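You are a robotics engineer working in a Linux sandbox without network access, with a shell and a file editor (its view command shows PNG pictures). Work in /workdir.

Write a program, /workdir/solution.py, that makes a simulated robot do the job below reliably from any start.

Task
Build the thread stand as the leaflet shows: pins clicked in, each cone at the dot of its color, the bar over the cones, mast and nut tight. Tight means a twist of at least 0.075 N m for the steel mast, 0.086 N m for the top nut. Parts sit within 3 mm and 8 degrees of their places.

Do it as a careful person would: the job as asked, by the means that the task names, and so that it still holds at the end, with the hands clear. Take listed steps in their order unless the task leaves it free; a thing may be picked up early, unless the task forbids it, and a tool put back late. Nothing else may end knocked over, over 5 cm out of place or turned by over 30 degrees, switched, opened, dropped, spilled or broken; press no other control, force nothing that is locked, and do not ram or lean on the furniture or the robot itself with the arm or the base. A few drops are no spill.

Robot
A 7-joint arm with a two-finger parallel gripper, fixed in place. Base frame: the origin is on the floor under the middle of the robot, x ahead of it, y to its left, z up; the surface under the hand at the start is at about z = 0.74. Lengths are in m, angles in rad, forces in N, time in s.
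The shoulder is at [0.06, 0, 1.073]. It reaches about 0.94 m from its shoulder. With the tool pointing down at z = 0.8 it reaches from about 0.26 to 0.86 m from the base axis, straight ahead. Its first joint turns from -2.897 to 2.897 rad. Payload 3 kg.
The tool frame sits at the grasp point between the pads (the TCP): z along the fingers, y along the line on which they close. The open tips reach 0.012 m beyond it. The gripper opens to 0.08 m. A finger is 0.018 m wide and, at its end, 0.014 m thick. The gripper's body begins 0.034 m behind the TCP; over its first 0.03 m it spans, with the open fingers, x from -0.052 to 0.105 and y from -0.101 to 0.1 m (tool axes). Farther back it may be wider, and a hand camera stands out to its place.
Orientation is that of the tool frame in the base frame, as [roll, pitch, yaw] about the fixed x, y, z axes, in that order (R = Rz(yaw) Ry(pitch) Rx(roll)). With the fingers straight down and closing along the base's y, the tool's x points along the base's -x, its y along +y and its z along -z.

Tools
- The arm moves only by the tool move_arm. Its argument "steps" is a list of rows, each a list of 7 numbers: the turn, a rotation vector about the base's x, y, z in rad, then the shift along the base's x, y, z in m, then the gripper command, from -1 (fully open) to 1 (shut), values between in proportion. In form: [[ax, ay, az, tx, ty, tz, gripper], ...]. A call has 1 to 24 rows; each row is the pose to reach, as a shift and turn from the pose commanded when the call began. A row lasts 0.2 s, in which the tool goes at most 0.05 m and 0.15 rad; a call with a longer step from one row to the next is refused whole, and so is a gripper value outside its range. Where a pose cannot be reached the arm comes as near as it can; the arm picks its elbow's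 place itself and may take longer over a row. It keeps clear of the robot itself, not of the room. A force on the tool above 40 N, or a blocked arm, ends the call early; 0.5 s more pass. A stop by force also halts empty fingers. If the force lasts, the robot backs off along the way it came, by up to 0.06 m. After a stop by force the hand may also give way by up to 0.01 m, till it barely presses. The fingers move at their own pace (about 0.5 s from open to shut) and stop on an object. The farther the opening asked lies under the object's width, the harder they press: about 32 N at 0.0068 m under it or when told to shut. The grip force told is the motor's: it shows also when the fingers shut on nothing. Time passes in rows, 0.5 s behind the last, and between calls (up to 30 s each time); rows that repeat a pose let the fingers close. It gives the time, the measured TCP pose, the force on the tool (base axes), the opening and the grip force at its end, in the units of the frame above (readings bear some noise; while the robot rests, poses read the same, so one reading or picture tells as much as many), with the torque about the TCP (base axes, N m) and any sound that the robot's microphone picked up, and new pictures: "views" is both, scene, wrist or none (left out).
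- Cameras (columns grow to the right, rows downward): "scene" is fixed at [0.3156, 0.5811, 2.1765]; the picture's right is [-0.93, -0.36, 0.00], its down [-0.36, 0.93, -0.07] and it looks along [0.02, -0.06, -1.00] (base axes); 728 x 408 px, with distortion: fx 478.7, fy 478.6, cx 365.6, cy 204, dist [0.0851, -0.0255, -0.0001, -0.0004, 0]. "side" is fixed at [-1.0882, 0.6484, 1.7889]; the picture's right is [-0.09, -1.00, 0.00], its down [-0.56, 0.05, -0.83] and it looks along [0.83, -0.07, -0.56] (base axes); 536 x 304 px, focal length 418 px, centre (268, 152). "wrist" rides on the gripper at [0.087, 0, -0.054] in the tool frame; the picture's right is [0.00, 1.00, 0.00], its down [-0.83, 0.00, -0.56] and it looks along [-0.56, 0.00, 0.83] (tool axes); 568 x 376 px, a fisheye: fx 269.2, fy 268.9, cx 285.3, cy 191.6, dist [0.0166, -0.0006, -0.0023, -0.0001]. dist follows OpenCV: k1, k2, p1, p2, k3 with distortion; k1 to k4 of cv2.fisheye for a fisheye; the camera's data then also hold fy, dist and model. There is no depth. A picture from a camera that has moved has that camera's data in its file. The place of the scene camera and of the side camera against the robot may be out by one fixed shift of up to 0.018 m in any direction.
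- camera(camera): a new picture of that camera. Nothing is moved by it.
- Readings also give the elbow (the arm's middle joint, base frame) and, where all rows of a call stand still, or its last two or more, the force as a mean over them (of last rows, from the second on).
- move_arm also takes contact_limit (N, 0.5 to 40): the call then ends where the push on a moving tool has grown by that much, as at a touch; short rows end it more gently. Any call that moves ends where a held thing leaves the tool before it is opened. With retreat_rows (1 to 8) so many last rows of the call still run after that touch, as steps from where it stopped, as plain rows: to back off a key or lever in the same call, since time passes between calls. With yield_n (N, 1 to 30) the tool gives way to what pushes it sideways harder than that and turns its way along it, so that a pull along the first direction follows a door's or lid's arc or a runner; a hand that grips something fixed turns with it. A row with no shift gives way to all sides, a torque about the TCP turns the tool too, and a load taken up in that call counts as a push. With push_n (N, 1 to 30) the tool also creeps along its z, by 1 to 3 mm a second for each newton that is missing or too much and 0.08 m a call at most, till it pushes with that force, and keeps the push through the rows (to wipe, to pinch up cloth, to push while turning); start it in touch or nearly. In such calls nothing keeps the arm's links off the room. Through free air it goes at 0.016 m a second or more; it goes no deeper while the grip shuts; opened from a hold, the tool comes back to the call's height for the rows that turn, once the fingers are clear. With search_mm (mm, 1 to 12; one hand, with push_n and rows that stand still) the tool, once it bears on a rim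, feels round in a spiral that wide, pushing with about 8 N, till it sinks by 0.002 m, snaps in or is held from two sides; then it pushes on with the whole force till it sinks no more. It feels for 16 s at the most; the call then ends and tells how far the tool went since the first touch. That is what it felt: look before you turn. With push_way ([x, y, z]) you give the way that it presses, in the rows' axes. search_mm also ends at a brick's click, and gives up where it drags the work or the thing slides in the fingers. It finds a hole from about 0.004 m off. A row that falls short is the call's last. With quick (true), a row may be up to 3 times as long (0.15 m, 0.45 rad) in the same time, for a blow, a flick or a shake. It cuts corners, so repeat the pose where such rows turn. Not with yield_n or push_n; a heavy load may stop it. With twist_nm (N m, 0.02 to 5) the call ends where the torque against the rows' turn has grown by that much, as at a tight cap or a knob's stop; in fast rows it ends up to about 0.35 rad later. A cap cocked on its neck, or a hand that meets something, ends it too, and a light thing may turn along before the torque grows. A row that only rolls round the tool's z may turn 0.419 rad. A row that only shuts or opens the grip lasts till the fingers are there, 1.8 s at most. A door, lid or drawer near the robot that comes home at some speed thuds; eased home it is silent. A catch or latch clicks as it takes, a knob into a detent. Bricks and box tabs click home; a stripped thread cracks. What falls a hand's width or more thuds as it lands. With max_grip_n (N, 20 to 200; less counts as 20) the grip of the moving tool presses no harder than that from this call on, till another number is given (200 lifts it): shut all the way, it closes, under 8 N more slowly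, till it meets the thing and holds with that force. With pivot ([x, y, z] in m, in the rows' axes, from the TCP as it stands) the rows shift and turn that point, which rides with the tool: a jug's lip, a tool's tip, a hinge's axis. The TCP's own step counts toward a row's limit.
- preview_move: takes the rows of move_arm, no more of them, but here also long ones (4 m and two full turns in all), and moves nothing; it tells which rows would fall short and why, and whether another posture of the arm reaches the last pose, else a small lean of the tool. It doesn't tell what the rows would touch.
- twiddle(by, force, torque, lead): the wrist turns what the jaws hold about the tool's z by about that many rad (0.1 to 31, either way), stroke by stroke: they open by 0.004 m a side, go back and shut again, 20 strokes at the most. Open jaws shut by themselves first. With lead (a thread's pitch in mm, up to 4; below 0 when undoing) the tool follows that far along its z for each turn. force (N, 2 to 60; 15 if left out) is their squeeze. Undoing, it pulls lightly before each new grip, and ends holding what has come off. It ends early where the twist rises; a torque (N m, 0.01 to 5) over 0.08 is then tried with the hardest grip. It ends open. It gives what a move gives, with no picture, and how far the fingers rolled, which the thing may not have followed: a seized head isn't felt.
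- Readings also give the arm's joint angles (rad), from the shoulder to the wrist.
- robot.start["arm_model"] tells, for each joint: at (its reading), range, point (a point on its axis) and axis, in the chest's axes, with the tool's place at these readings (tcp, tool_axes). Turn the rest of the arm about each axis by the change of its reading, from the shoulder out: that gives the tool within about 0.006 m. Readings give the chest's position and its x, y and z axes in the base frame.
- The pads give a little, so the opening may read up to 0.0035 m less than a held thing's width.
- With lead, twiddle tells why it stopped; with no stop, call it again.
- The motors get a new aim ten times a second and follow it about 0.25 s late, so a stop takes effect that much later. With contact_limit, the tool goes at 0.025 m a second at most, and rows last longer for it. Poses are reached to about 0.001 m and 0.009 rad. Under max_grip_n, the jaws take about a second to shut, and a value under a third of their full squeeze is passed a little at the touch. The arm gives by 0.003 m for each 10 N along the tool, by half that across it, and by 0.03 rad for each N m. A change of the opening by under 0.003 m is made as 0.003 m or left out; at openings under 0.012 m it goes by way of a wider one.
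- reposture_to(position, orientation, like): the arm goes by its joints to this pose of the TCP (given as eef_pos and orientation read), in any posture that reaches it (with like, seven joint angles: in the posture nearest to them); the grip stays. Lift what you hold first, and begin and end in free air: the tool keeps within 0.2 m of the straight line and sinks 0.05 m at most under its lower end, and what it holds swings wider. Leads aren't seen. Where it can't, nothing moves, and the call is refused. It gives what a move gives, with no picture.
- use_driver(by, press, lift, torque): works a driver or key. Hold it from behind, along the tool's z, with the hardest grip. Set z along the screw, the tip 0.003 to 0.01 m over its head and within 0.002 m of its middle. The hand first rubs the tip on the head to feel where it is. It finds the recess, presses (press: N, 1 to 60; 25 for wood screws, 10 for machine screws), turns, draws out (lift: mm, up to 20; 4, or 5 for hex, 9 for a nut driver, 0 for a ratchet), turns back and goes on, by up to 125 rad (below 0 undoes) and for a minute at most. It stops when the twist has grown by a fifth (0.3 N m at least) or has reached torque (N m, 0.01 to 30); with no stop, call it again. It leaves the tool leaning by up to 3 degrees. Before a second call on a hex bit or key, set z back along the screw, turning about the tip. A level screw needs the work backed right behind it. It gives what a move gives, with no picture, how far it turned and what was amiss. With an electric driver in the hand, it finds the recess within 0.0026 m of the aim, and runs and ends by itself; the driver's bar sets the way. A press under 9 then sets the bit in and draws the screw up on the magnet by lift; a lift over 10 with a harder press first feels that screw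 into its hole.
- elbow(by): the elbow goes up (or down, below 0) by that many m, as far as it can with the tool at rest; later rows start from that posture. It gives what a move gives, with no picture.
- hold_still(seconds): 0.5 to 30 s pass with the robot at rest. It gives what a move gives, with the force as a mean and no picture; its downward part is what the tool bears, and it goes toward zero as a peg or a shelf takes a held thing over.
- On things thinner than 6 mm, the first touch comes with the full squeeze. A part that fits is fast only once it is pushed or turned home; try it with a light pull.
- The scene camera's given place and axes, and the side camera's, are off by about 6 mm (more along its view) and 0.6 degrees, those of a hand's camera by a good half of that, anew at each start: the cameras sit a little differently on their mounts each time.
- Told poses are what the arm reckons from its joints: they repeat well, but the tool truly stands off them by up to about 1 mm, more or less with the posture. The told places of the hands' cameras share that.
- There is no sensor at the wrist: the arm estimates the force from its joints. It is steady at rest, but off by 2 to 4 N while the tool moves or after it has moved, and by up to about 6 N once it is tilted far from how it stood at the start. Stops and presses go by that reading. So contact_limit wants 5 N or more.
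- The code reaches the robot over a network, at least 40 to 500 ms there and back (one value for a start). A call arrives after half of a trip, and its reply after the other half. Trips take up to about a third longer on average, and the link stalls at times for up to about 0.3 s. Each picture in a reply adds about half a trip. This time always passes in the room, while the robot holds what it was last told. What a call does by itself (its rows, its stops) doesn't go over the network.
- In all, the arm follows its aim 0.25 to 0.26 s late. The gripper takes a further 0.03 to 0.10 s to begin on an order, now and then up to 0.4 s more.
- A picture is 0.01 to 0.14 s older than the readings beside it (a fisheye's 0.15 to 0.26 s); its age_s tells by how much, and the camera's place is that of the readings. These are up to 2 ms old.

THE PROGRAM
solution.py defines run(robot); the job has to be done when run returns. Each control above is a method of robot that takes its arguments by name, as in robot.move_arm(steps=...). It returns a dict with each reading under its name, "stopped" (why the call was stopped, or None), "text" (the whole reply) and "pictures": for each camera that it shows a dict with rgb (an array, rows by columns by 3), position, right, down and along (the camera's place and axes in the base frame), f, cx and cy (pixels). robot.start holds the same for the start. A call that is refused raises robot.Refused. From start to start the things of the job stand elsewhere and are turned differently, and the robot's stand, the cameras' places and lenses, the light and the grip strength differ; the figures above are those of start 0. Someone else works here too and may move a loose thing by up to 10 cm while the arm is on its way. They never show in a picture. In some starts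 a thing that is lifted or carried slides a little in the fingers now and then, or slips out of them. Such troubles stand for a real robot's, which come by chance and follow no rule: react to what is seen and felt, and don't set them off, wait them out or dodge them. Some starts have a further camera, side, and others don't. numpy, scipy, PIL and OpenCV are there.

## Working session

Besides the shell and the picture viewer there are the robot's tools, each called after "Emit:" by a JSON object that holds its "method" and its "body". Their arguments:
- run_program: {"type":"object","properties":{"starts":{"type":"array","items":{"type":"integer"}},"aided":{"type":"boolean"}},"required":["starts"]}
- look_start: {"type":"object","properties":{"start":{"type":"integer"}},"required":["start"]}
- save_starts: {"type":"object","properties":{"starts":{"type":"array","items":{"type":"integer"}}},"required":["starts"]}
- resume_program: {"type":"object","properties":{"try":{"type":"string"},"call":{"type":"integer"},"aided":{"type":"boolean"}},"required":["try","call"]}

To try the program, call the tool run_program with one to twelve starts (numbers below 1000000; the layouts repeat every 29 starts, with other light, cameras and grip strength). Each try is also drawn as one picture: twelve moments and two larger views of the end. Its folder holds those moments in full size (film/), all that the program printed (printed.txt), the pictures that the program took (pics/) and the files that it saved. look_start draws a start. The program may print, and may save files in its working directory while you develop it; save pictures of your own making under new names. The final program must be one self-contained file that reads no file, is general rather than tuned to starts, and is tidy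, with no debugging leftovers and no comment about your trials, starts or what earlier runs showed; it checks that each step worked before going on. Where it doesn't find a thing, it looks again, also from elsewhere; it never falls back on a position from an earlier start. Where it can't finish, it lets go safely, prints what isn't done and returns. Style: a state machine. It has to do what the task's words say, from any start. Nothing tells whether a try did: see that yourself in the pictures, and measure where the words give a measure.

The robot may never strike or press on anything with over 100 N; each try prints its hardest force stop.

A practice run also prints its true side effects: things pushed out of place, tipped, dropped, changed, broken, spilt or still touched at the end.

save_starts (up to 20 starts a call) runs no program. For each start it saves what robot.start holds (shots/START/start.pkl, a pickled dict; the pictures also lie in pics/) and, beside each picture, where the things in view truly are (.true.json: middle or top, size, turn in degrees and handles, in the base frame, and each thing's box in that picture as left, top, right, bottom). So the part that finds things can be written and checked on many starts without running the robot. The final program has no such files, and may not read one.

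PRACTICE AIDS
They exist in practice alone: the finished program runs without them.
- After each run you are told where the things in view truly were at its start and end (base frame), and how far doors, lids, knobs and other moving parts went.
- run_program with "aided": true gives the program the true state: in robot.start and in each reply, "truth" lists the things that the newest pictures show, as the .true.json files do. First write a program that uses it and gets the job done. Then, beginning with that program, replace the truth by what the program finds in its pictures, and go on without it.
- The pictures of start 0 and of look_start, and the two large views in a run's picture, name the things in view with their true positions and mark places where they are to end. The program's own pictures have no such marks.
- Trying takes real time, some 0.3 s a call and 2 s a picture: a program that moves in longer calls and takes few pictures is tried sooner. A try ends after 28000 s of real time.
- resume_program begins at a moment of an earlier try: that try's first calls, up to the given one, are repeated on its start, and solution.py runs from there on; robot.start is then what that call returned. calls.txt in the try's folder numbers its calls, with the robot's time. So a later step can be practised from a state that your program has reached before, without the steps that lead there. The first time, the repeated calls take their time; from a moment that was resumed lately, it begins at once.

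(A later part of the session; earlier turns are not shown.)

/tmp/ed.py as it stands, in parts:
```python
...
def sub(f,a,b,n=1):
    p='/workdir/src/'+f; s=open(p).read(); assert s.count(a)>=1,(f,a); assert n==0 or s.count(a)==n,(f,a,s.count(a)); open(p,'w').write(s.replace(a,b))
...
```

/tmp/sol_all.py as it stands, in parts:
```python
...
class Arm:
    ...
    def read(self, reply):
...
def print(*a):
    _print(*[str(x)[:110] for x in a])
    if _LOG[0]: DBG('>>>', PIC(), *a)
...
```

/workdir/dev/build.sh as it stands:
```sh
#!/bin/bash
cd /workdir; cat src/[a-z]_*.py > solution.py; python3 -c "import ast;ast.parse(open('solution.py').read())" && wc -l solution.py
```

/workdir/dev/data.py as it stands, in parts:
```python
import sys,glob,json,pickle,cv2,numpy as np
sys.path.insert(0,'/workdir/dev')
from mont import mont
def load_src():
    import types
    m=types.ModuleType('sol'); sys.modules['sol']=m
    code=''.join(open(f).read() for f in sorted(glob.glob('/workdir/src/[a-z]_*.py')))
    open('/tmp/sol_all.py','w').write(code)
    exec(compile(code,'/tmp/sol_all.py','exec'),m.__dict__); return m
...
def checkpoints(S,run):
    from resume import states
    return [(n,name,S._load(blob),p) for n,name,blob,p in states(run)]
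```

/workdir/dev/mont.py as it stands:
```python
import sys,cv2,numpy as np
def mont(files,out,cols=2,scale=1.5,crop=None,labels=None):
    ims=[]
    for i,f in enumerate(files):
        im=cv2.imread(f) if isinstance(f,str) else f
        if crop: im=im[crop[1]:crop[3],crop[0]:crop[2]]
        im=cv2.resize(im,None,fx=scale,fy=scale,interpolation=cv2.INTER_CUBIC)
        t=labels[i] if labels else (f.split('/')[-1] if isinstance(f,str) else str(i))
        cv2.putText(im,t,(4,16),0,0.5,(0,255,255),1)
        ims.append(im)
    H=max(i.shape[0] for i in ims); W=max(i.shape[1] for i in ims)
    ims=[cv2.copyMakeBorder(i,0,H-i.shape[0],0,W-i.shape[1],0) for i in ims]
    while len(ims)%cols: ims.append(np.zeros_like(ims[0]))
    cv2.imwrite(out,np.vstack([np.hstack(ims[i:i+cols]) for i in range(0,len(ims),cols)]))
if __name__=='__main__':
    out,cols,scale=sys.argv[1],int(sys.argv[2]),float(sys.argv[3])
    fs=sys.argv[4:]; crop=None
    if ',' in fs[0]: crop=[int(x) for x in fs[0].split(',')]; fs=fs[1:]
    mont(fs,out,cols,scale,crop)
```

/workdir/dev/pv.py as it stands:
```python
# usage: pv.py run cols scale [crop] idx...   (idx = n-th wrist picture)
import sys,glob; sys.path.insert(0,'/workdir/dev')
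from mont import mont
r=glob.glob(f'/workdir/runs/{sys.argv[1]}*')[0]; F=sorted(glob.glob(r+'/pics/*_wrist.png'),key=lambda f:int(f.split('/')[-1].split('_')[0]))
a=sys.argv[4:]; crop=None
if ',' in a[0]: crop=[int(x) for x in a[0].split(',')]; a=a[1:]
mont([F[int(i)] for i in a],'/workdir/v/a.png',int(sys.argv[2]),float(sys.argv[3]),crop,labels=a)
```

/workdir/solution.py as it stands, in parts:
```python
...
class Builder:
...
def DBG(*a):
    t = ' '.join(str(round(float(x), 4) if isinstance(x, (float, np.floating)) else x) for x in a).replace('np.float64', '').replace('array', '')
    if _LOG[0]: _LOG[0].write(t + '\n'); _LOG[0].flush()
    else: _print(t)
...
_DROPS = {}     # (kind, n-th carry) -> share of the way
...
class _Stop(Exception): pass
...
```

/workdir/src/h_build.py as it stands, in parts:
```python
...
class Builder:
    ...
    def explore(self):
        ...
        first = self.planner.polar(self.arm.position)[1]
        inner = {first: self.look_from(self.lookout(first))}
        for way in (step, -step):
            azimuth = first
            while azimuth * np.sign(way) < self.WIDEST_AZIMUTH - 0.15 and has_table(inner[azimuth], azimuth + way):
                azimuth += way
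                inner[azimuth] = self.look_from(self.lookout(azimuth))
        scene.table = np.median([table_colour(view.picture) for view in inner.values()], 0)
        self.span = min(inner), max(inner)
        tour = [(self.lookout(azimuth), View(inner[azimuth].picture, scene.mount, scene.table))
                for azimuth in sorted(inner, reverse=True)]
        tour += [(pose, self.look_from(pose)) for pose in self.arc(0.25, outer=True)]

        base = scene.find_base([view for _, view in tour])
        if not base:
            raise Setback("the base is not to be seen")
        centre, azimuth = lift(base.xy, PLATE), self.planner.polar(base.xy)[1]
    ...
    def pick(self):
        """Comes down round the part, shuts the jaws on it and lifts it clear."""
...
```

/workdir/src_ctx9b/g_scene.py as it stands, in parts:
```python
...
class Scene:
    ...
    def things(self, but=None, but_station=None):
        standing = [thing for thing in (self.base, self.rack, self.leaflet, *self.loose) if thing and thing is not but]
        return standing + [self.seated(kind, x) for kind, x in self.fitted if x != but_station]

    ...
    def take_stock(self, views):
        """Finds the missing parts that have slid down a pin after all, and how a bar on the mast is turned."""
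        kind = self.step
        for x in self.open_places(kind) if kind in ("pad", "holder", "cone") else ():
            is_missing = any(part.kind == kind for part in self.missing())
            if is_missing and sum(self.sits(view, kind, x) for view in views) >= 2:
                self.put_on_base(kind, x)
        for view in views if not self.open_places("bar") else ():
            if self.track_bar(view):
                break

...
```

View /workdir/v/a.png

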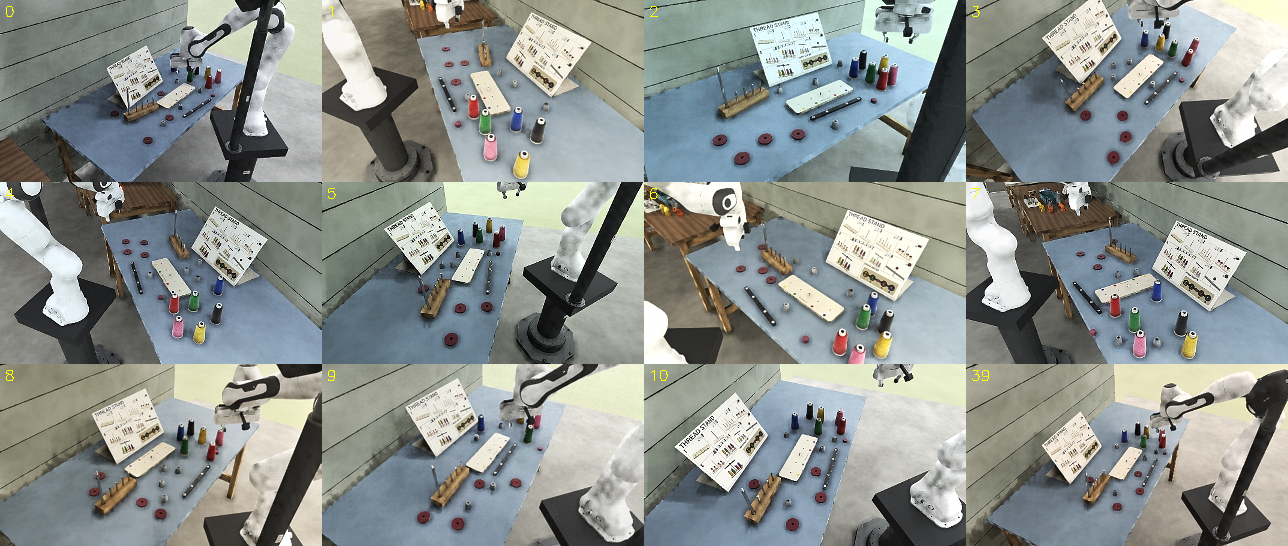

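```bash
cd /workdir && python3 - <<'E'
import sys; sys.path.insert(0,'/workdir/dev')
from ed import *
sub('h_build.py','self.span = min(inner), max(inner)','self.span = np.clip([min(inner) - step / 2, max(inner) + step / 2], -self.WIDEST_AZIMUTH, self.WIDEST_AZIMUTH)')
sub('g_scene.py','''        """Finds the missing parts that have slid down a pin after all, and how a bar on the mast is turned."""
''','''        """Notes the parts that were overlooked at first, those that slid down a pin unseen, and the bar's turn."""
        for thing in self.loose:
            known = [part for part in self.kit if part.kind == thing.kind]
            if (len(known) < sum(other.kind == thing.kind for other in self.things())
                    and all(np.linalg.norm(part.xy - thing.xy) > 0.01 for part in known)):
                self.kit.append(replace(thing))
''')
E
cat > /tmp/s1.py <<'E'
import sys,re; sys.path.insert(0,'/workdir/dev')
from data import *
S=load_src()
for r in sorted(glob.glob('/workdir/runs/0[2-9]*')):
    try: t=open(r+'/debug.txt').read()
    except: continue
    if 'DROP' in t or 'slipped out' not in t: continue
    try: C=checkpoints(S,r.split('/')[-1])
    except Exception as e: C=[]
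    for m in re.finditer(r'>>> c(\d+)/p\d+ (\w+): the (\w+) slipped out',t):
        c=[x for x in C if x[0]==int(m[1]) and x[1]=='RECOVER']
        d=(c[0][2].arm.position-c[0][2].job.pick.position) if c else None
        print(r.split('/')[-1],m[2],m[3],'' if d is None else 'moved %.0f up %.0f'%(np.hypot(*d[:2])*1e3,d[2]*1e3))
E
python3 /tmp/s1.py
```

```text
027_start11 pick pad moved 0 up 35
027_start2 pick pad moved 1 up 36
027_start2 fit pad moved 477 up 67
031_start13 carry mast moved 374 up 122
031_start5 carry pin moved 148 up 197
036_start13 set_down holder moved 331 up 125
036_start13 set_down pad moved 258 up 6
036_start5 carry pin moved 241 up 182
036_start5 carry cone moved 2 up 130
038_start5 carry cone moved 1 up 128
039_start13 pick mast moved 0 up 37
039_start14 carry pin moved 186 up 152
039_start15 carry holder moved 0 up 277
039_start15 carry cone moved 446 up 129
039_start16 carry pad moved 240 up 158
040_start30 pick mast moved 0 up 36
040_start32 set_down pad moved 0 up 29
040_start41 pick pad moved 0 up 35
040_start64 fit pad moved 391 up 46
040_start64 carry nut moved 0 up 191
045_start114 pick cone moved 0 up 37
045_start114 carry bar moved 1 up 112
045_start127 pick pin moved 1 up 31
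```

```bash
cd /workdir && rm -rf /tmp/slot*; cat > dev/slot.py <<'E'

import os
def SLOT():
    for i in range(99):
        try: os.mkdir('/tmp/slot%d' % i); return i
        except FileExistsError: pass
E
cat > /tmp/x3.py <<'E'
def SETUP(robot):
    i = SLOT(); _DROPS[('mast', 0)] = [0.3, 0.45, 0.6, 0.75, 0.9, 0.5][i % 6]; DBG('slot', i)
    Builder.MOST_SETBACKS = 5
    choose = Builder.choose
    def choose2(b):
        if b.scene.step != 'mast' and not b.scene.slack and not any(t.lean for t in b.scene.loose): raise _Stop()
        return choose(b)
    Builder.choose = choose2
E
dev/build.sh; cat dev/slot.py /tmp/x3.py >> solution.py
```

```text
2611 solution.py
```

Emit:
{"method": "run_program", "body": {"starts": [1,3,7,12,18,28], "aided": true}}

```text
start 1: the program ran to its end; ended at 535 s after 119 calls; force stops 0; side effects: none; picture: runs/046_start1/film.png
truly, at the start (base frame, m): thread stand base middle [0.57, 0.273, 0.754], turned -49.0 degrees; felt pad middle [0.381, 0.274, 0.744], turned 172.0 degrees; cone holder middle [0.502, 0.178, 0.756], turned 24.0 degrees; yellow thread cone middle [0.833, -0.083, 0.796], turned -52.0 degrees; felt pad middle [0.336, 0.463, 0.744], turned 100.0 degrees; cone holder middle [0.858, 0.263, 0.756], turned 122.0 degrees; green thread cone middle [0.651, 0.037, 0.796], turned 96.0 degrees; felt pad middle [0.256, 0.413, 0.744], turned 163.0 degrees; cone holder middle [0.679, 0.366, 0.756], turned 168.0 degrees; red thread cone middle [0.573, 0.094, 0.796], turned -20.0 degrees; felt pad middle [0.137, 0.569, 0.744], turned 80.0 degrees; cone holder middle [0.571, 0.432, 0.756], turned -95.0 degrees; blue thread cone middle [0.764, 0.099, 0.796], turned -66.0 degrees; thread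 guide bar middle [0.382, 0.176, 0.745], turned -43.0 degrees; spool pin middle [0.459, 0.503, 0.788], turned -61.0 degrees; spool pin middle [0.439, 0.539, 0.788], turned -61.0 degrees
truly, at the end (base frame, m): thread stand base middle [0.57, 0.273, 0.754], turned -49.0 degrees; felt pad middle [0.381, 0.274, 0.744], turned 172.0 degrees; cone holder middle [0.502, 0.178, 0.756], turned 24.0 degrees; yellow thread cone middle [0.833, -0.083, 0.796], turned -52.0 degrees; felt pad middle [0.336, 0.463, 0.744], turned 100.0 degrees; cone holder middle [0.858, 0.263, 0.756], turned 122.0 degrees; green thread cone middle [0.651, 0.037, 0.796], turned 96.0 degrees; felt pad middle [0.256, 0.413, 0.744], turned 163.0 degrees; cone holder middle [0.679, 0.366, 0.756], turned 168.0 degrees; red thread cone middle [0.573, 0.094, 0.796], turned -20.0 degrees; felt pad middle [0.137, 0.569, 0.744], turned 80.0 degrees; cone holder middle [0.571, 0.432, 0.756], turned -95.0 degrees; blue thread cone middle [0.764, 0.099, 0.796], turned -66.0 degrees; thread guide bar middle [0.382, 0.176, 0.745], turned -43.0 degrees; spool pin middle [0.459, 0.503, 0.788], turned -61.0 degrees; spool pin middle [0.439, 0.539, 0.788], turned -61.0 degrees
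carry: the mast slipped out of the fingers

start 3: the program ran to its end; ended at 471 s after 116 calls; force stops 0; side effects: none; picture: runs/046_start3/film.png
truly, at the start (base frame, m): thread stand base middle [0.346, 0.417, 0.754], turned -45.0 degrees; felt pad middle [-0.005, 0.517, 0.744], turned 145.0 degrees; cone holder middle [0.421, 0.562, 0.756], turned 132.0 degrees; yellow thread cone middle [0.546, 0.273, 0.796], turned -81.0 degrees; felt pad middle [0.103, 0.528, 0.744], turned -124.0 degrees; cone holder middle [0.273, 0.355, 0.756], turned 123.0 degrees; green thread cone middle [0.491, 0.205, 0.796], turned 43.0 degrees; felt pad middle [-0.094, 0.578, 0.744], turned 123.0 degrees; cone holder middle [0.442, 0.467, 0.756], turned -110.0 degrees; red thread cone middle [0.413, 0.136, 0.796], turned 165.0 degrees; felt pad middle [0.118, 0.711, 0.744], turned -74.0 degrees; cone holder middle [0.334, 0.565, 0.756], turned -137.0 degrees; blue thread cone middle [0.583, 0.362, 0.796], turned -141.0 degrees; thread guide bar middle [0.256, 0.305, 0.745], turned 133.0 degrees; spool pin middle [0.319, 0.658, 0.788], turned -41.0 degrees; spool pin middle [0.287, 0.685, 0.788], turned -41.0 degrees
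truly, at the end (base frame, m): thread stand base middle [0.346, 0.417, 0.754], turned -45.0 degrees; felt pad middle [-0.005, 0.517, 0.744], turned 145.0 degrees; cone holder middle [0.421, 0.562, 0.756], turned 132.0 degrees; yellow thread cone middle [0.546, 0.273, 0.796], turned -81.0 degrees; felt pad middle [0.103, 0.528, 0.744], turned -124.0 degrees; cone holder middle [0.273, 0.355, 0.756], turned 123.0 degrees; green thread cone middle [0.491, 0.205, 0.796], turned 43.0 degrees; felt pad middle [-0.094, 0.578, 0.744], turned 123.0 degrees; cone holder middle [0.442, 0.467, 0.756], turned -110.0 degrees; red thread cone middle [0.413, 0.136, 0.796], turned 165.0 degrees; felt pad middle [0.118, 0.711, 0.744], turned -74.0 degrees; cone holder middle [0.334, 0.565, 0.756], turned -137.0 degrees; blue thread cone middle [0.583, 0.362, 0.796], turned -141.0 degrees; thread guide bar middle [0.256, 0.305, 0.745], turned 133.0 degrees; spool pin middle [0.319, 0.658, 0.788], turned -41.0 degrees; spool pin middle [0.287, 0.685, 0.788], turned -41.0 degrees
carry: the mast slipped out of the fingers

start 7: the program ran to its end; ended at 441 s after 91 calls; force stops 0; side effects: none; picture: runs/046_start7/film.png
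truly, at the start (base frame, m): thread stand base middle [0.573, 0.222, 0.754], turned -137.0 degrees; felt pad middle [0.348, 0.366, 0.744], turned -100.0 degrees; cone holder middle [0.582, 0.364, 0.756], turned -105.0 degrees; yellow thread cone middle [0.891, -0.089, 0.796], turned 42.0 degrees; felt pad middle [0.336, 0.707, 0.744], turned -75.0 degrees; cone holder middle [0.771, -0.081, 0.756], turned 25.0 degrees; green thread cone middle [0.667, -0.026, 0.796], turned 122.0 degrees; felt pad middle [0.185, 0.479, 0.744], turned -4.0 degrees; cone holder middle [0.625, -0.113, 0.756], turned 56.0 degrees; red thread cone middle [0.565, 0.033, 0.796], turned -63.0 degrees; felt pad middle [0.328, 0.481, 0.744], turned 66.0 degrees; cone holder middle [0.489, 0.311, 0.756], turned 157.0 degrees; blue thread cone middle [0.726, 0.183, 0.796], turned -60.0 degrees; thread guide bar middle [0.391, 0.103, 0.745], turned -39.0 degrees; spool pin middle [0.514, 0.49, 0.788], turned -30.0 degrees; spool pin middle [0.478, 0.511, 0.788], turned -30.0 degrees
truly, at the end (base frame, m): thread stand base middle [0.573, 0.222, 0.754], turned -137.0 degrees; felt pad middle [0.348, 0.366, 0.744], turned -100.0 degrees; cone holder middle [0.582, 0.364, 0.756], turned -105.0 degrees; yellow thread cone middle [0.891, -0.089, 0.796], turned 42.0 degrees; felt pad middle [0.336, 0.707, 0.744], turned -75.0 degrees; cone holder middle [0.771, -0.081, 0.756], turned 25.0 degrees; green thread cone middle [0.667, -0.026, 0.796], turned 122.0 degrees; felt pad middle [0.185, 0.479, 0.744], turned -4.0 degrees; cone holder middle [0.625, -0.113, 0.756], turned 56.0 degrees; red thread cone middle [0.565, 0.033, 0.796], turned -63.0 degrees; felt pad middle [0.328, 0.481,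 0.744], turned 66.0 degrees; cone holder middle [0.489, 0.311, 0.756], turned 157.0 degrees; blue thread cone middle [0.726, 0.183, 0.796], turned -60.0 degrees; thread guide bar middle [0.391, 0.103, 0.745], turned -39.0 degrees; spool pin middle [0.514, 0.49, 0.788], turned -30.0 degrees; spool pin middle [0.478, 0.51, 0.788], turned -30.0 degrees
carry: the mast slipped out of the fingers

start 12: the program ran to its end; ended at 470 s after 115 calls; force stops 0; side effects: none; picture: runs/046_start12/film.png
truly, at the start (base frame, m): thread stand base middle [0.412, 0.396, 0.754], turned -37.0 degrees; felt pad middle [0.137, 0.468, 0.744], turned 64.0 degrees; cone holder middle [0.509, 0.471, 0.756], turned -90.0 degrees; yellow thread cone middle [0.758, 0.077, 0.796], turned -159.0 degrees; felt pad middle [0.041, 0.707, 0.744], turned -172.0 degrees; cone holder middle [0.612, 0.383, 0.756], turned 3.0 degrees; green thread cone middle [0.585, 0.254, 0.796], turned 6.0 degrees; felt pad middle [0.074, 0.586, 0.744], turned -53.0 degrees; cone holder middle [0.299, 0.597, 0.756], turned 111.0 degrees; red thread cone middle [0.523, 0.187, 0.796], turned -123.0 degrees; felt pad middle [0.208, 0.547, 0.744], turned -133.0 degrees; cone holder middle [0.459, 0.564, 0.756], turned -15.0 degrees; blue thread cone middle [0.743, 0.355, 0.796], turned -117.0 degrees; thread guide bar middle [0.282, 0.308, 0.745], turned -52.0 degrees; spool pin middle [0.409, 0.625, 0.788], turned -50.0 degrees; spool pin middle [0.382, 0.657, 0.788], turned -50.0 degrees
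truly, at the end (base frame, m): thread stand base middle [0.411, 0.396, 0.754], turned -37.0 degrees; felt pad middle [0.137, 0.468, 0.744], turned 64.0 degrees; cone holder middle [0.509, 0.471, 0.756], turned -90.0 degrees; yellow thread cone middle [0.758, 0.077, 0.796], turned -159.0 degrees; felt pad middle [0.041, 0.707, 0.744], turned -172.0 degrees; cone holder middle [0.612, 0.383, 0.756], turned 3.0 degrees; green thread cone middle [0.585, 0.254, 0.796], turned 6.0 degrees; felt pad middle [0.074, 0.586, 0.744], turned -53.0 degrees; cone holder middle [0.299, 0.597, 0.756], turned 111.0 degrees; red thread cone middle [0.523, 0.187, 0.796], turned -123.0 degrees; felt pad middle [0.208, 0.547, 0.744], turned -133.0 degrees; cone holder middle [0.459, 0.564, 0.756], turned -15.0 degrees; blue thread cone middle [0.743, 0.355, 0.796], turned -117.0 degrees; thread guide bar middle [0.282, 0.308, 0.745], turned -52.0 degrees; spool pin middle [0.409, 0.625, 0.788], turned -50.0 degrees; spool pin middle [0.382, 0.657, 0.788], turned -50.0 degrees
carry: the mast slipped out of the fingers

start 18: the program ran to its end; ended at 683 s after 164 calls; force stops 0; side effects: none; picture: runs/046_start18/film.png
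truly, at the start (base frame, m): thread stand base middle [0.669, -0.017, 0.754], turned 63.0 degrees; felt pad middle [0.401, 0.431, 0.744], turned 154.0 degrees; cone holder middle [0.349, 0.338, 0.756], turned -27.0 degrees; yellow thread cone middle [0.569, -0.317, 0.796], turned -1.0 degrees; felt pad middle [0.547, 0.428, 0.744], turned -87.0 degrees; cone holder middle [0.496, -0.077, 0.756], turned -168.0 degrees; green thread cone middle [0.569, -0.241, 0.796], turned -96.0 degrees; felt pad middle [0.479, 0.046, 0.744], turned 21.0 degrees; cone holder middle [0.415, 0.183, 0.756], turned 171.0 degrees; red thread cone middle [0.405, -0.278, 0.796], turned -9.0 degrees; felt pad middle [0.502, 0.25, 0.744], turned 76.0 degrees; cone holder middle [0.481, -0.157, 0.756], turned 20.0 degrees; blue thread cone middle [0.756, -0.24, 0.796], turned 66.0 degrees; thread guide bar middle [0.414, -0.009, 0.745], turned -90.0 degrees; spool pin middle [0.725, 0.234, 0.788], turned -100.0 degrees; spool pin middle [0.732, 0.275, 0.788], turned -100.0 degrees
truly, at the end (base frame, m): thread stand base middle [0.669, -0.018, 0.754], turned 63.0 degrees; felt pad middle [0.401, 0.431, 0.744], turned 154.0 degrees; cone holder middle [0.349, 0.338, 0.756], turned -27.0 degrees; yellow thread cone middle [0.569, -0.317, 0.796], turned -1.0 degrees; felt pad middle [0.547, 0.428, 0.744], turned -87.0 degrees; cone holder middle [0.496, -0.077, 0.756], turned -168.0 degrees; green thread cone middle [0.569, -0.241, 0.796], turned -96.0 degrees; felt pad middle [0.479, 0.046, 0.744], turned 21.0 degrees; cone holder middle [0.415, 0.183, 0.756], turned 171.0 degrees; red thread cone middle [0.405, -0.278, 0.796], turned -9.0 degrees; felt pad middle [0.502, 0.25, 0.744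], turned 76.0 degrees; cone holder middle [0.481, -0.157, 0.756], turned 20.0 degrees; blue thread cone middle [0.756, -0.24, 0.796], turned 66.0 degrees; thread guide bar middle [0.414, -0.009, 0.745], turned -90.0 degrees; spool pin middle [0.715, 0.236, 0.789], turned -112.0 degrees; spool pin middle [0.692, 0.274, 0.788], turned -48.0 degrees
carry: the mast slipped out of the fingers
pick: the jaws did not get hold of the mast

start 28: the program ran to its end; ended at 458 s after 105 calls; force stops 0; side effects: none; picture: runs/046_start28/film.png
truly, at the start (base frame, m): thread stand base middle [0.35, 0.54, 0.754], turned 0.0 degrees; felt pad middle [0.412, 0.435, 0.744], turned 177.0 degrees; cone holder middle [0.258, 0.716, 0.756], turned 120.0 degrees; yellow thread cone middle [0.808, 0.476, 0.796], turned 147.0 degrees; felt pad middle [0.044, 0.383, 0.744], turned -16.0 degrees; cone holder middle [0.28, 0.43, 0.756], turned -169.0 degrees; green thread cone middle [0.668, 0.517, 0.796], turned 30.0 degrees; felt pad middle [0.137, 0.417, 0.744], turned -81.0 degrees; cone holder middle [0.362, 0.643, 0.756], turned 174.0 degrees; red thread cone middle [0.576, 0.413, 0.796], turned -3.0 degrees; felt pad middle [-0.086, 0.559, 0.744], turned -72.0 degrees; cone holder middle [0.626, 0.341, 0.756], turned 38.0 degrees; blue thread cone middle [0.454, 0.676, 0.796], turned 141.0 degrees; thread guide bar middle [0.378, 0.372, 0.745], turned -3.0 degrees; spool pin middle [0.172, 0.708, 0.788], turned -5.0 degrees; spool pin middle [0.13, 0.712, 0.788], turned -5.0 degrees
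truly, at the end (base frame, m): thread stand base middle [0.349, 0.54, 0.754], turned 0.0 degrees; felt pad middle [0.412, 0.435, 0.744], turned 177.0 degrees; cone holder middle [0.258, 0.716, 0.756], turned 120.0 degrees; yellow thread cone middle [0.808, 0.476, 0.796], turned 147.0 degrees; felt pad middle [0.044, 0.383, 0.744], turned -16.0 degrees; cone holder middle [0.28, 0.43, 0.756], turned -169.0 degrees; green thread cone middle [0.668, 0.517, 0.796], turned 30.0 degrees; felt pad middle [0.137, 0.417, 0.744], turned -81.0 degrees; cone holder middle [0.362, 0.643, 0.756], turned 174.0 degrees; red thread cone middle [0.576, 0.413, 0.796], turned -3.0 degrees; felt pad middle [-0.086, 0.559, 0.744], turned -72.0 degrees; cone holder middle [0.626, 0.341, 0.756], turned 38.0 degrees; blue thread cone middle [0.454, 0.676, 0.796], turned 141.0 degrees; thread guide bar middle [0.378, 0.372, 0.745], turned -3.0 degrees; spool pin middle [0.172, 0.708, 0.788], turned -5.0 degrees; spool pin middle [0.13, 0.712, 0.788], turned -5.0 degrees
carry: the mast slipped out of the fingers
```

```bash
cd /workdir; for r in runs/046_*; do echo "--- $r"; grep -E "^==|>>>|DROP|refit|torque asked|!!|search|lowered" $r/debug.txt | cut -c1-125 | head -16; done
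```

```text
--- runs/046_start1
== mast 0.0 from [0.37 0.66] r 0.73 tilt 0/0 lean 0 merit 1.00 rel 26 -> 23 
   ** DROP c38/p27 thud [0.5548, 0.3571, 1.0637]
>>> c40/p27 carry: the mast slipped out of the fingers
  refit 0.3369 ([0.538, 0.419, 0.8506], ([140.99,   0.22]))
  refit 0.3652 ([0.5378, 0.4195, 0.8508], ([-160.8 ,    0.23]))
== mast 0.0 from [0.54 0.42] r 0.64 tilt 0/0 lean 0 merit 1.00 rel 19 -> 23 
  lowered [-0.1   0.54 -8.8 ] 
  twiddle [-1.19  0.35 -0.5 ] 3.735 None the twist at the wrist rose to the torque asked for
--- runs/046_start12
== mast 0.0 from [0.29 0.76] r 0.80 tilt 8/8 lean 0 merit 0.74 rel 7 -> 15 
   ** DROP c38/p27 thud [0.3967, 0.5339, 1.0639]
>>> c40/p27 carry: the mast slipped out of the fingers
  refit 0.269 ([0.3858, 0.5892, 0.8508], ([-134.92,    1.92]))
== mast 0.0 from [0.39 0.59] r 0.67 tilt 0/0 lean 0 merit 1.00 rel 19 -> 25 
  lowered [ 0.25  0.14 -9.  ] 
  twiddle [-0.16 -0.18 -1.5 ] 3.63 None the twist at the wrist rose to the torque asked for
--- runs/046_start18
== mast 0.0 from [0.76 0.41] r 0.81 tilt 12/12 lean 0 merit 0.69 rel -0 -> 15 
   ** DROP c38/p27 thud [0.7602, 0.2648, 1.0632]
>>> c40/p27 carry: the mast slipped out of the fingers
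  refit 0.5489 ([0.7163, 0.2379, 0.7807], ([-129.52,   90.5 ]))
== mast 0.0 from [0.79 0.33] r 0.80 tilt -45/46 lean 91 merit 0.06 rel -124 -> 52 
>>> c83/p56 pick: the jaws did not get hold of the mast
  refit 0.5553 ([0.7057, 0.2419, 0.7803], ([-95.92,  90.21]))
== mast 0.0 from [0.72 0.35] r 0.75 tilt -25/66 lean 91 merit 0.28 rel -124 -> 93 
  lowered [-0.01  0.08 -2.23] 
  search [  1.45   0.72 -11.38]   it sank and bears again, or is h
  twiddle [ 0.47 -1.05 -1.9 ] 5.533 None the twist at the wrist rose to the torque asked for
--- runs/046_start28
== mast 0.0 from [-0.01  0.72] r 0.73 tilt 0/0 lean 0 merit 1.00 rel 25 -> 18 
   ** DROP c34/p22 thud [0.3499, 0.5403, 1.0637]
>>> c36/p22 carry: the mast slipped out of the fingers
  refit 0.4477 ([0.3214, 0.5679, 0.8776], ([-27.15,   0.13]))
== mast 0.0 from [0.32 0.57] r 0.63 tilt 0/0 lean 0 merit 1.00 rel 25 -> 18 
  lowered [-0.15 -0.22 -8.8 ] 
  twiddle [0.02 0.4  0.1 ] 3.595 None the twist at the wrist rose to the torque asked for
--- runs/046_start3
== mast 0.0 from [0.18 0.77] r 0.78 tilt 4/4 lean 0 merit 0.83 rel 9 -> 19 
   ** DROP c39/p27 thud [0.3045, 0.5861, 1.0626]
>>> c41/p27 carry: the mast slipped out of the fingers
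  refit 0.3207 ([0.2888, 0.6243, 0.8517], ([-115.81,    0.23]))
== mast 0.0 from [0.29 0.62] r 0.67 tilt 0/0 lean 0 merit 1.00 rel 20 -> 20 
  lowered [-0.04  0.09 -8.9 ] 
  twiddle [-0.15 -0.08 -0.1 ] 4.294 None the twist at the wrist rose to the torque asked for
--- runs/046_start7
== mast 0.0 from [0.36 0.58] r 0.65 tilt 0/0 lean 0 merit 1.00 rel 27 -> 20 
   ** DROP c36/p24 thud [0.5735, 0.2221, 1.0083]
>>> c38/p24 carry: the mast slipped out of the fingers
  refit 0.475 ([0.5735, 0.2224, 0.8701], ([-159.23,    0.66]))
  twiddle [ 0.01  0.15 -0.7 ] 5.777 None the twist at the wrist rose to the torque asked for
```

```bash
cd /workdir && grep -h "seek mast" runs/046_*/debug.txt | cut -c1-150; grep -E "^survey| at |grip" runs/046_start18/debug.txt | cut -c1-250; n=$(ls runs/046_start18/pics | grep -c wrist.png); python3 dev/pv.py 046_start18 3 0.75 53 55 56 $((n-6)) $((n-3)) $((n-1))
```

```text
  seek mast [((0.49), [0.537, 0.42, 0.867]), ((0.43), [0.538, 0.419, 0.868]), ((0.39), [0.537, 0.419, 0.887])]
  seek mast [((0.36), [0.383, 0.587, 0.865]), ((0.3), [0.383, 0.587, 0.866]), ((0.29), [0.384, 0.59, 0.885])]
  seek mast [((0.53), [0.718, 0.238, 0.781]), ((0.46), [0.719, 0.24, 0.781]), ((0.38), [0.699, 0.218, 0.782])]
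  seek mast [((0.56), [0.707, 0.241, 0.779]), ((0.48), [0.706, 0.244, 0.781]), ((0.38), [0.642, 0.297, 0.745])]
  seek mast [((0.5), [0.321, 0.568, 0.883]), ((0.48), [0.321, 0.568, 0.863]), ((0.45), [0.321, 0.569, 0.905])]
  seek mast [((0.5), [0.288, 0.625, 0.864]), ((0.43), [0.289, 0.624, 0.855]), ((0.34), [0.289, 0.625, 0.882])]
  seek mast [((0.56), [0.573, 0.222, 0.87]), ((0.53), [0.572, 0.222, 0.89]), ((0.47), [0.572, 0.222, 0.859])]
survey c25/p23 base(0.670,-0.018,63) rack(0.742,0.322,80) leaf(0.844,0.015,266) bar(0.416,-0.009,90) pin(0.725,0.234,z0.746) pin(0.733,0.275,z0.746) pin(0.740,0.317,z0.746) pin(0.748,0.358,z0.746) mast(0.757,0.409,z0.746) cone(0.756,-0.241) cone(0.56
  at [0.12 0.26 0.  ] swivel 20
  grip 0.012 43.8 c36/p27
survey c69/p50 base(0.670,-0.018,63) rack(0.741,0.322,80) leaf(0.844,0.015,266) bar(0.416,-0.009,90) pin(0.727,0.233,z0.746) pin(0.732,0.277,z0.746) pin(0.741,0.316,z0.746) pin(0.748,0.358,z0.746) cone(0.756,-0.241) cone(0.569,-0.241) cone(0.660,-0.3
  at [0.08 0.05 0.25] swivel 13
  grip 0.0192 44.1 c83/p56
survey c112/p79 base(0.670,-0.018,63) rack(0.668,0.314,120) leaf(0.843,0.015,266) bar(0.415,-0.009,90) pin(0.713,0.235,z0.746) pin(0.692,0.275,z0.746) pin(0.669,0.310,z0.746) pin(0.648,0.346,z0.746) cone(0.756,-0.241) cone(0.569,-0.241) cone(0.660,-0
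  at [-0.12  0.01  0.02] swivel 18
  grip 0.0111 43.8 c126/p85
  twiddle [ 0.47 -1.05 -1.9 ] 5.533 None the twist at the wrist rose to the torque asked for
```

View /workdir/v/a.png

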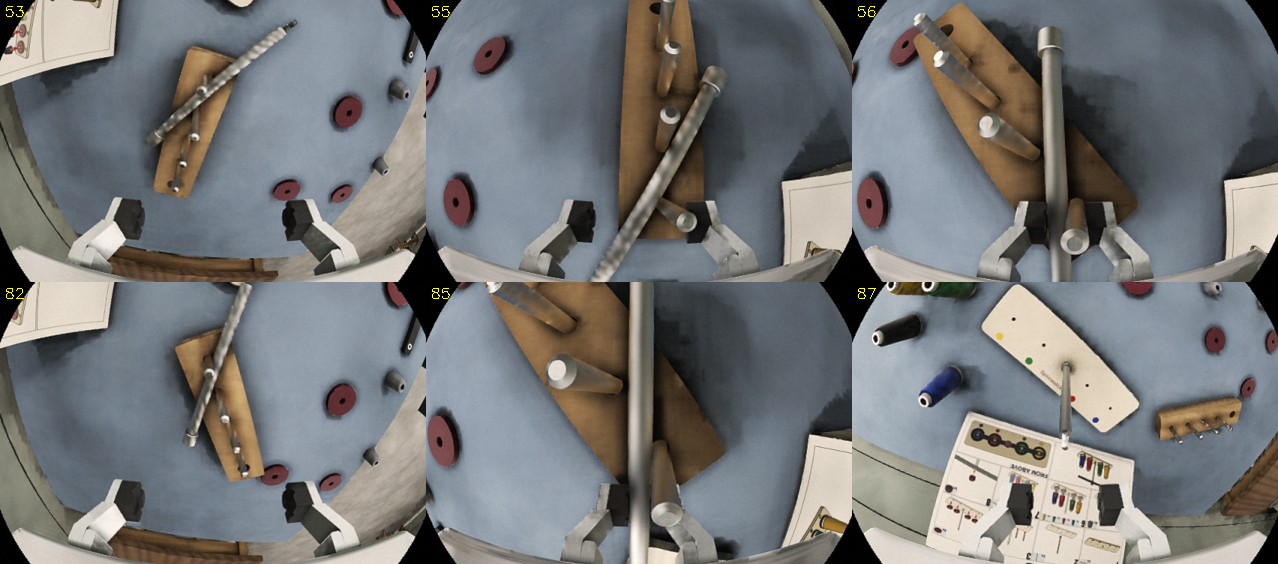

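```bash
cd /workdir && wc -l src/*.py && cat dev/build.sh && cat src/a_head.py
```

```text
   134 src/a_head.py
   118 src/b_view.py
   182 src/c_find.py
   211 src/d_measure.py
   125 src/d_seek.py
   346 src/e_plan.py
   168 src/f_arm.py
   352 src/g_scene.py
   853 src/h_build.py
   122 src/z_debug.py
  2611 total
#!/bin/bash
cd /workdir; cat src/[a-z]_*.py > solution.py; python3 -c "import ast;ast.parse(open('solution.py').read())" && wc -l solution.py
"""Builds the thread stand: mast, pins, felt pads, cone holders, cones, guide bar, top nut.

The hand camera maps the table and is calibrated on the holes and dots of the base plate. A state
machine then takes the parts one by one: it looks again, plans a grip that is free of collisions,
carries the part over, fits it by feel, and checks the result before it goes on.
"""
import copy
import functools
import itertools
import re
from dataclasses import dataclass, replace
from enum import Enum, auto

import cv2
import numpy as np
from scipy.optimize import least_squares
from scipy.spatial import KDTree
from scipy.spatial.transform import Rotation

# ---------------------------------------------------------------- the kit (m)

TABLE = 0.740
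PLATE = TABLE + 0.014                       # top of the base plate
RACK = TABLE + 0.034                        # top of the rack that holds the pins and the mast
IN_RACK = TABLE + 0.006                     # the floor of its holes
SIZE = {"base": (0.330, 0.104), "rack": (0.226, 0.056), "bar": (0.280, 0.018)}
STATIONS = (-0.125, -0.055, 0.055, 0.125)   # pin holes and bar eyelets, along the row
DOT_OFFSET = -0.040                         # the colour dots lie beside the holes
RACK_PINS = (-0.089, -0.047, -0.005, 0.037)
RACK_MAST = 0.089
LEAFLET_SIZE = (0.42, 0.30)
LEAFLET_LEAN = np.radians(30)

HEIGHT = {"pad": 0.008, "holder": 0.032, "cone": 0.113, "nut": 0.015, "bar": 0.010,
          "pin": 0.085, "mast": 0.225, "base": 0.014, "rack": 0.034}
RADIUS = {"pad": 0.027, "holder": 0.016, "cone": 0.0255, "nut": 0.0135,
          "pin": 0.0045, "mast": 0.006}
PROFILE = {     # heights over the underside, and the radii there
    "pin": ((0.0, 0.0099, 0.0101, 0.085), (0.0035, 0.0035, 0.0045, 0.0045)),
    "mast": ((0.0, 0.0199, 0.0201, 0.2049, 0.2051, 0.225), (0.008, 0.008, 0.006, 0.006, 0.003, 0.003)),
    "cone": ((0.0, 0.1029, 0.1031, 0.113), (0.0255, 0.0185, 0.011, 0.011)),
    "holder": ((0.0, 0.032), (0.016, 0.011)),
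    "pad": ((0.0, 0.008), (0.027, 0.027)),
    "nut": ((0.0, 0.015), (0.0135, 0.0135)),
}
LYING = {"pin": np.radians(90), "mast": np.radians(90.6), "cone": np.radians(94),   # the lean of a part on its side
         "holder": np.radians(99), "pad": np.radians(90), "nut": np.radians(90)}
RODS = {"pin": (0.036, 0.080), "mast": (0.103, 0.193)}      # the stretch of each that shows best
DISCS = ("pad", "nut")                                      # flat and red
GREYS = ("pin", "mast", "holder")


@dataclass(frozen=True)
class Handling:
    """How a kind of part is held and where it goes. Heights are those of its underside."""
    hold_at: float      # the grasp point, above the underside
    opening: float      # of the jaws, to pass round it
    width: float        # between the jaws when it is held
    squeeze: float      # the opening asked for, to hold it
    entry: float        # where it first meets its pin, hole or thread
    release: float      # where it is let go
    seat: float         # where it ends


HANDLING = {
    "mast": Handling(0.1955, 0.036, 0.012, 0.0, PLATE + 0.014, PLATE, PLATE),
    "pin": Handling(0.0765, 0.026, 0.009, 0.0, PLATE, PLATE - 0.010, PLATE - 0.010),
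    "pad": Handling(0.0135, 0.070, 0.048, 0.048, PLATE + 0.075, PLATE + 0.032, PLATE),
    "holder": Handling(0.024, 0.046, 0.027, 0.0, PLATE + 0.075, PLATE + 0.021, PLATE + 0.008),
    "cone": Handling(0.092, 0.056, 0.039, 0.0, PLATE + 0.075, PLATE + 0.008, PLATE + 0.008),
    "bar": Handling(0.0147, 0.036, 0.018, 0.0, PLATE + 0.225, PLATE + 0.205, PLATE + 0.205),
    "nut": Handling(0.017, 0.045, 0.027, 0.0, PLATE + 0.225, PLATE + 0.215, PLATE + 0.215),
}
ORDER = ("mast", "pin", "pad", "holder", "cone", "bar", "nut")      # the steps of the leaflet
PLACES = {kind: (0.0,) if kind in ("mast", "bar", "nut") else STATIONS for kind in ORDER}
LYING_HOLDS = {     # grasp points along a fallen part
    "mast": (0.125, 0.100, 0.145, 0.075), "pin": (0.072, 0.060, 0.045, 0.020), "cone": (0.088, 0.075),
    "holder": (0.018,), "pad": (0.004,), "nut": (0.0075,),
}
THREAD_PITCH = {"mast": 1.25, "nut": 1.0}   # mm
THREAD_LENGTH = 0.005                       # from the first touch until it is tight
DRAG_OPENING = 0.012                        # of the jaws, when the fingertips slide a flat part along
TIGHT, TIGHT_ENOUGH = 0.15, 0.11            # N m: aimed at, and accepted where the jaws slip; the task asks for less

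UP = np.array([0.0, 0.0, 1.0])
CAMERA_AT = np.array([0.087, 0.0, -0.054])  # the hand camera in the tool's frame, and its right, down, along
CAMERA_AXES = np.array([[0.0, 1.0, 0.0], [-0.83, 0.0, -0.56], [-0.56, 0.0, 0.83]])


class Setback(Exception):
    """A step did not go as planned."""


def best_of(options):
    """Of some pairs (merit, choice), the one with the highest merit; (0, None) if there are none."""
    return max(options, key=lambda option: option[0], default=(0.0, None))


def ranked(options):
    """Of some pairs (merit, choice), the choices that have any merit, the best first."""
    return [choice for merit, choice in sorted(options, key=lambda option: -option[0]) if merit > 0]


def unit(vector):
    return vector / np.linalg.norm(vector, axis=-1, keepdims=True)


def heading(angle):
    return np.stack([np.cos(angle), np.sin(angle)], -1)


def turn2(angle):
    return np.array([[np.cos(angle), -np.sin(angle)], [np.sin(angle), np.cos(angle)]])


def wrap(angle):
    return (angle + np.pi) % (2 * np.pi) - np.pi


def lift(xy, z):
    """Points of the plane, raised to the height z."""
    xy = np.asarray(xy, float)
    return np.concatenate([xy, np.broadcast_to(z, xy.shape[:-1])[..., None]], -1)


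def circle(count):
    angles = np.arange(count) * 2 * np.pi / count
    return np.stack([np.cos(angles), np.sin(angles)], -1)


def pointing(yaw, tilt=0.0):
    """Tool axes: fingers down, the camera looking along yaw, the fingers leant that way by tilt."""
    return Rotation.from_euler("ZY", [yaw, -tilt]).as_matrix() @ np.diag([-1.0, 1.0, -1.0])
```

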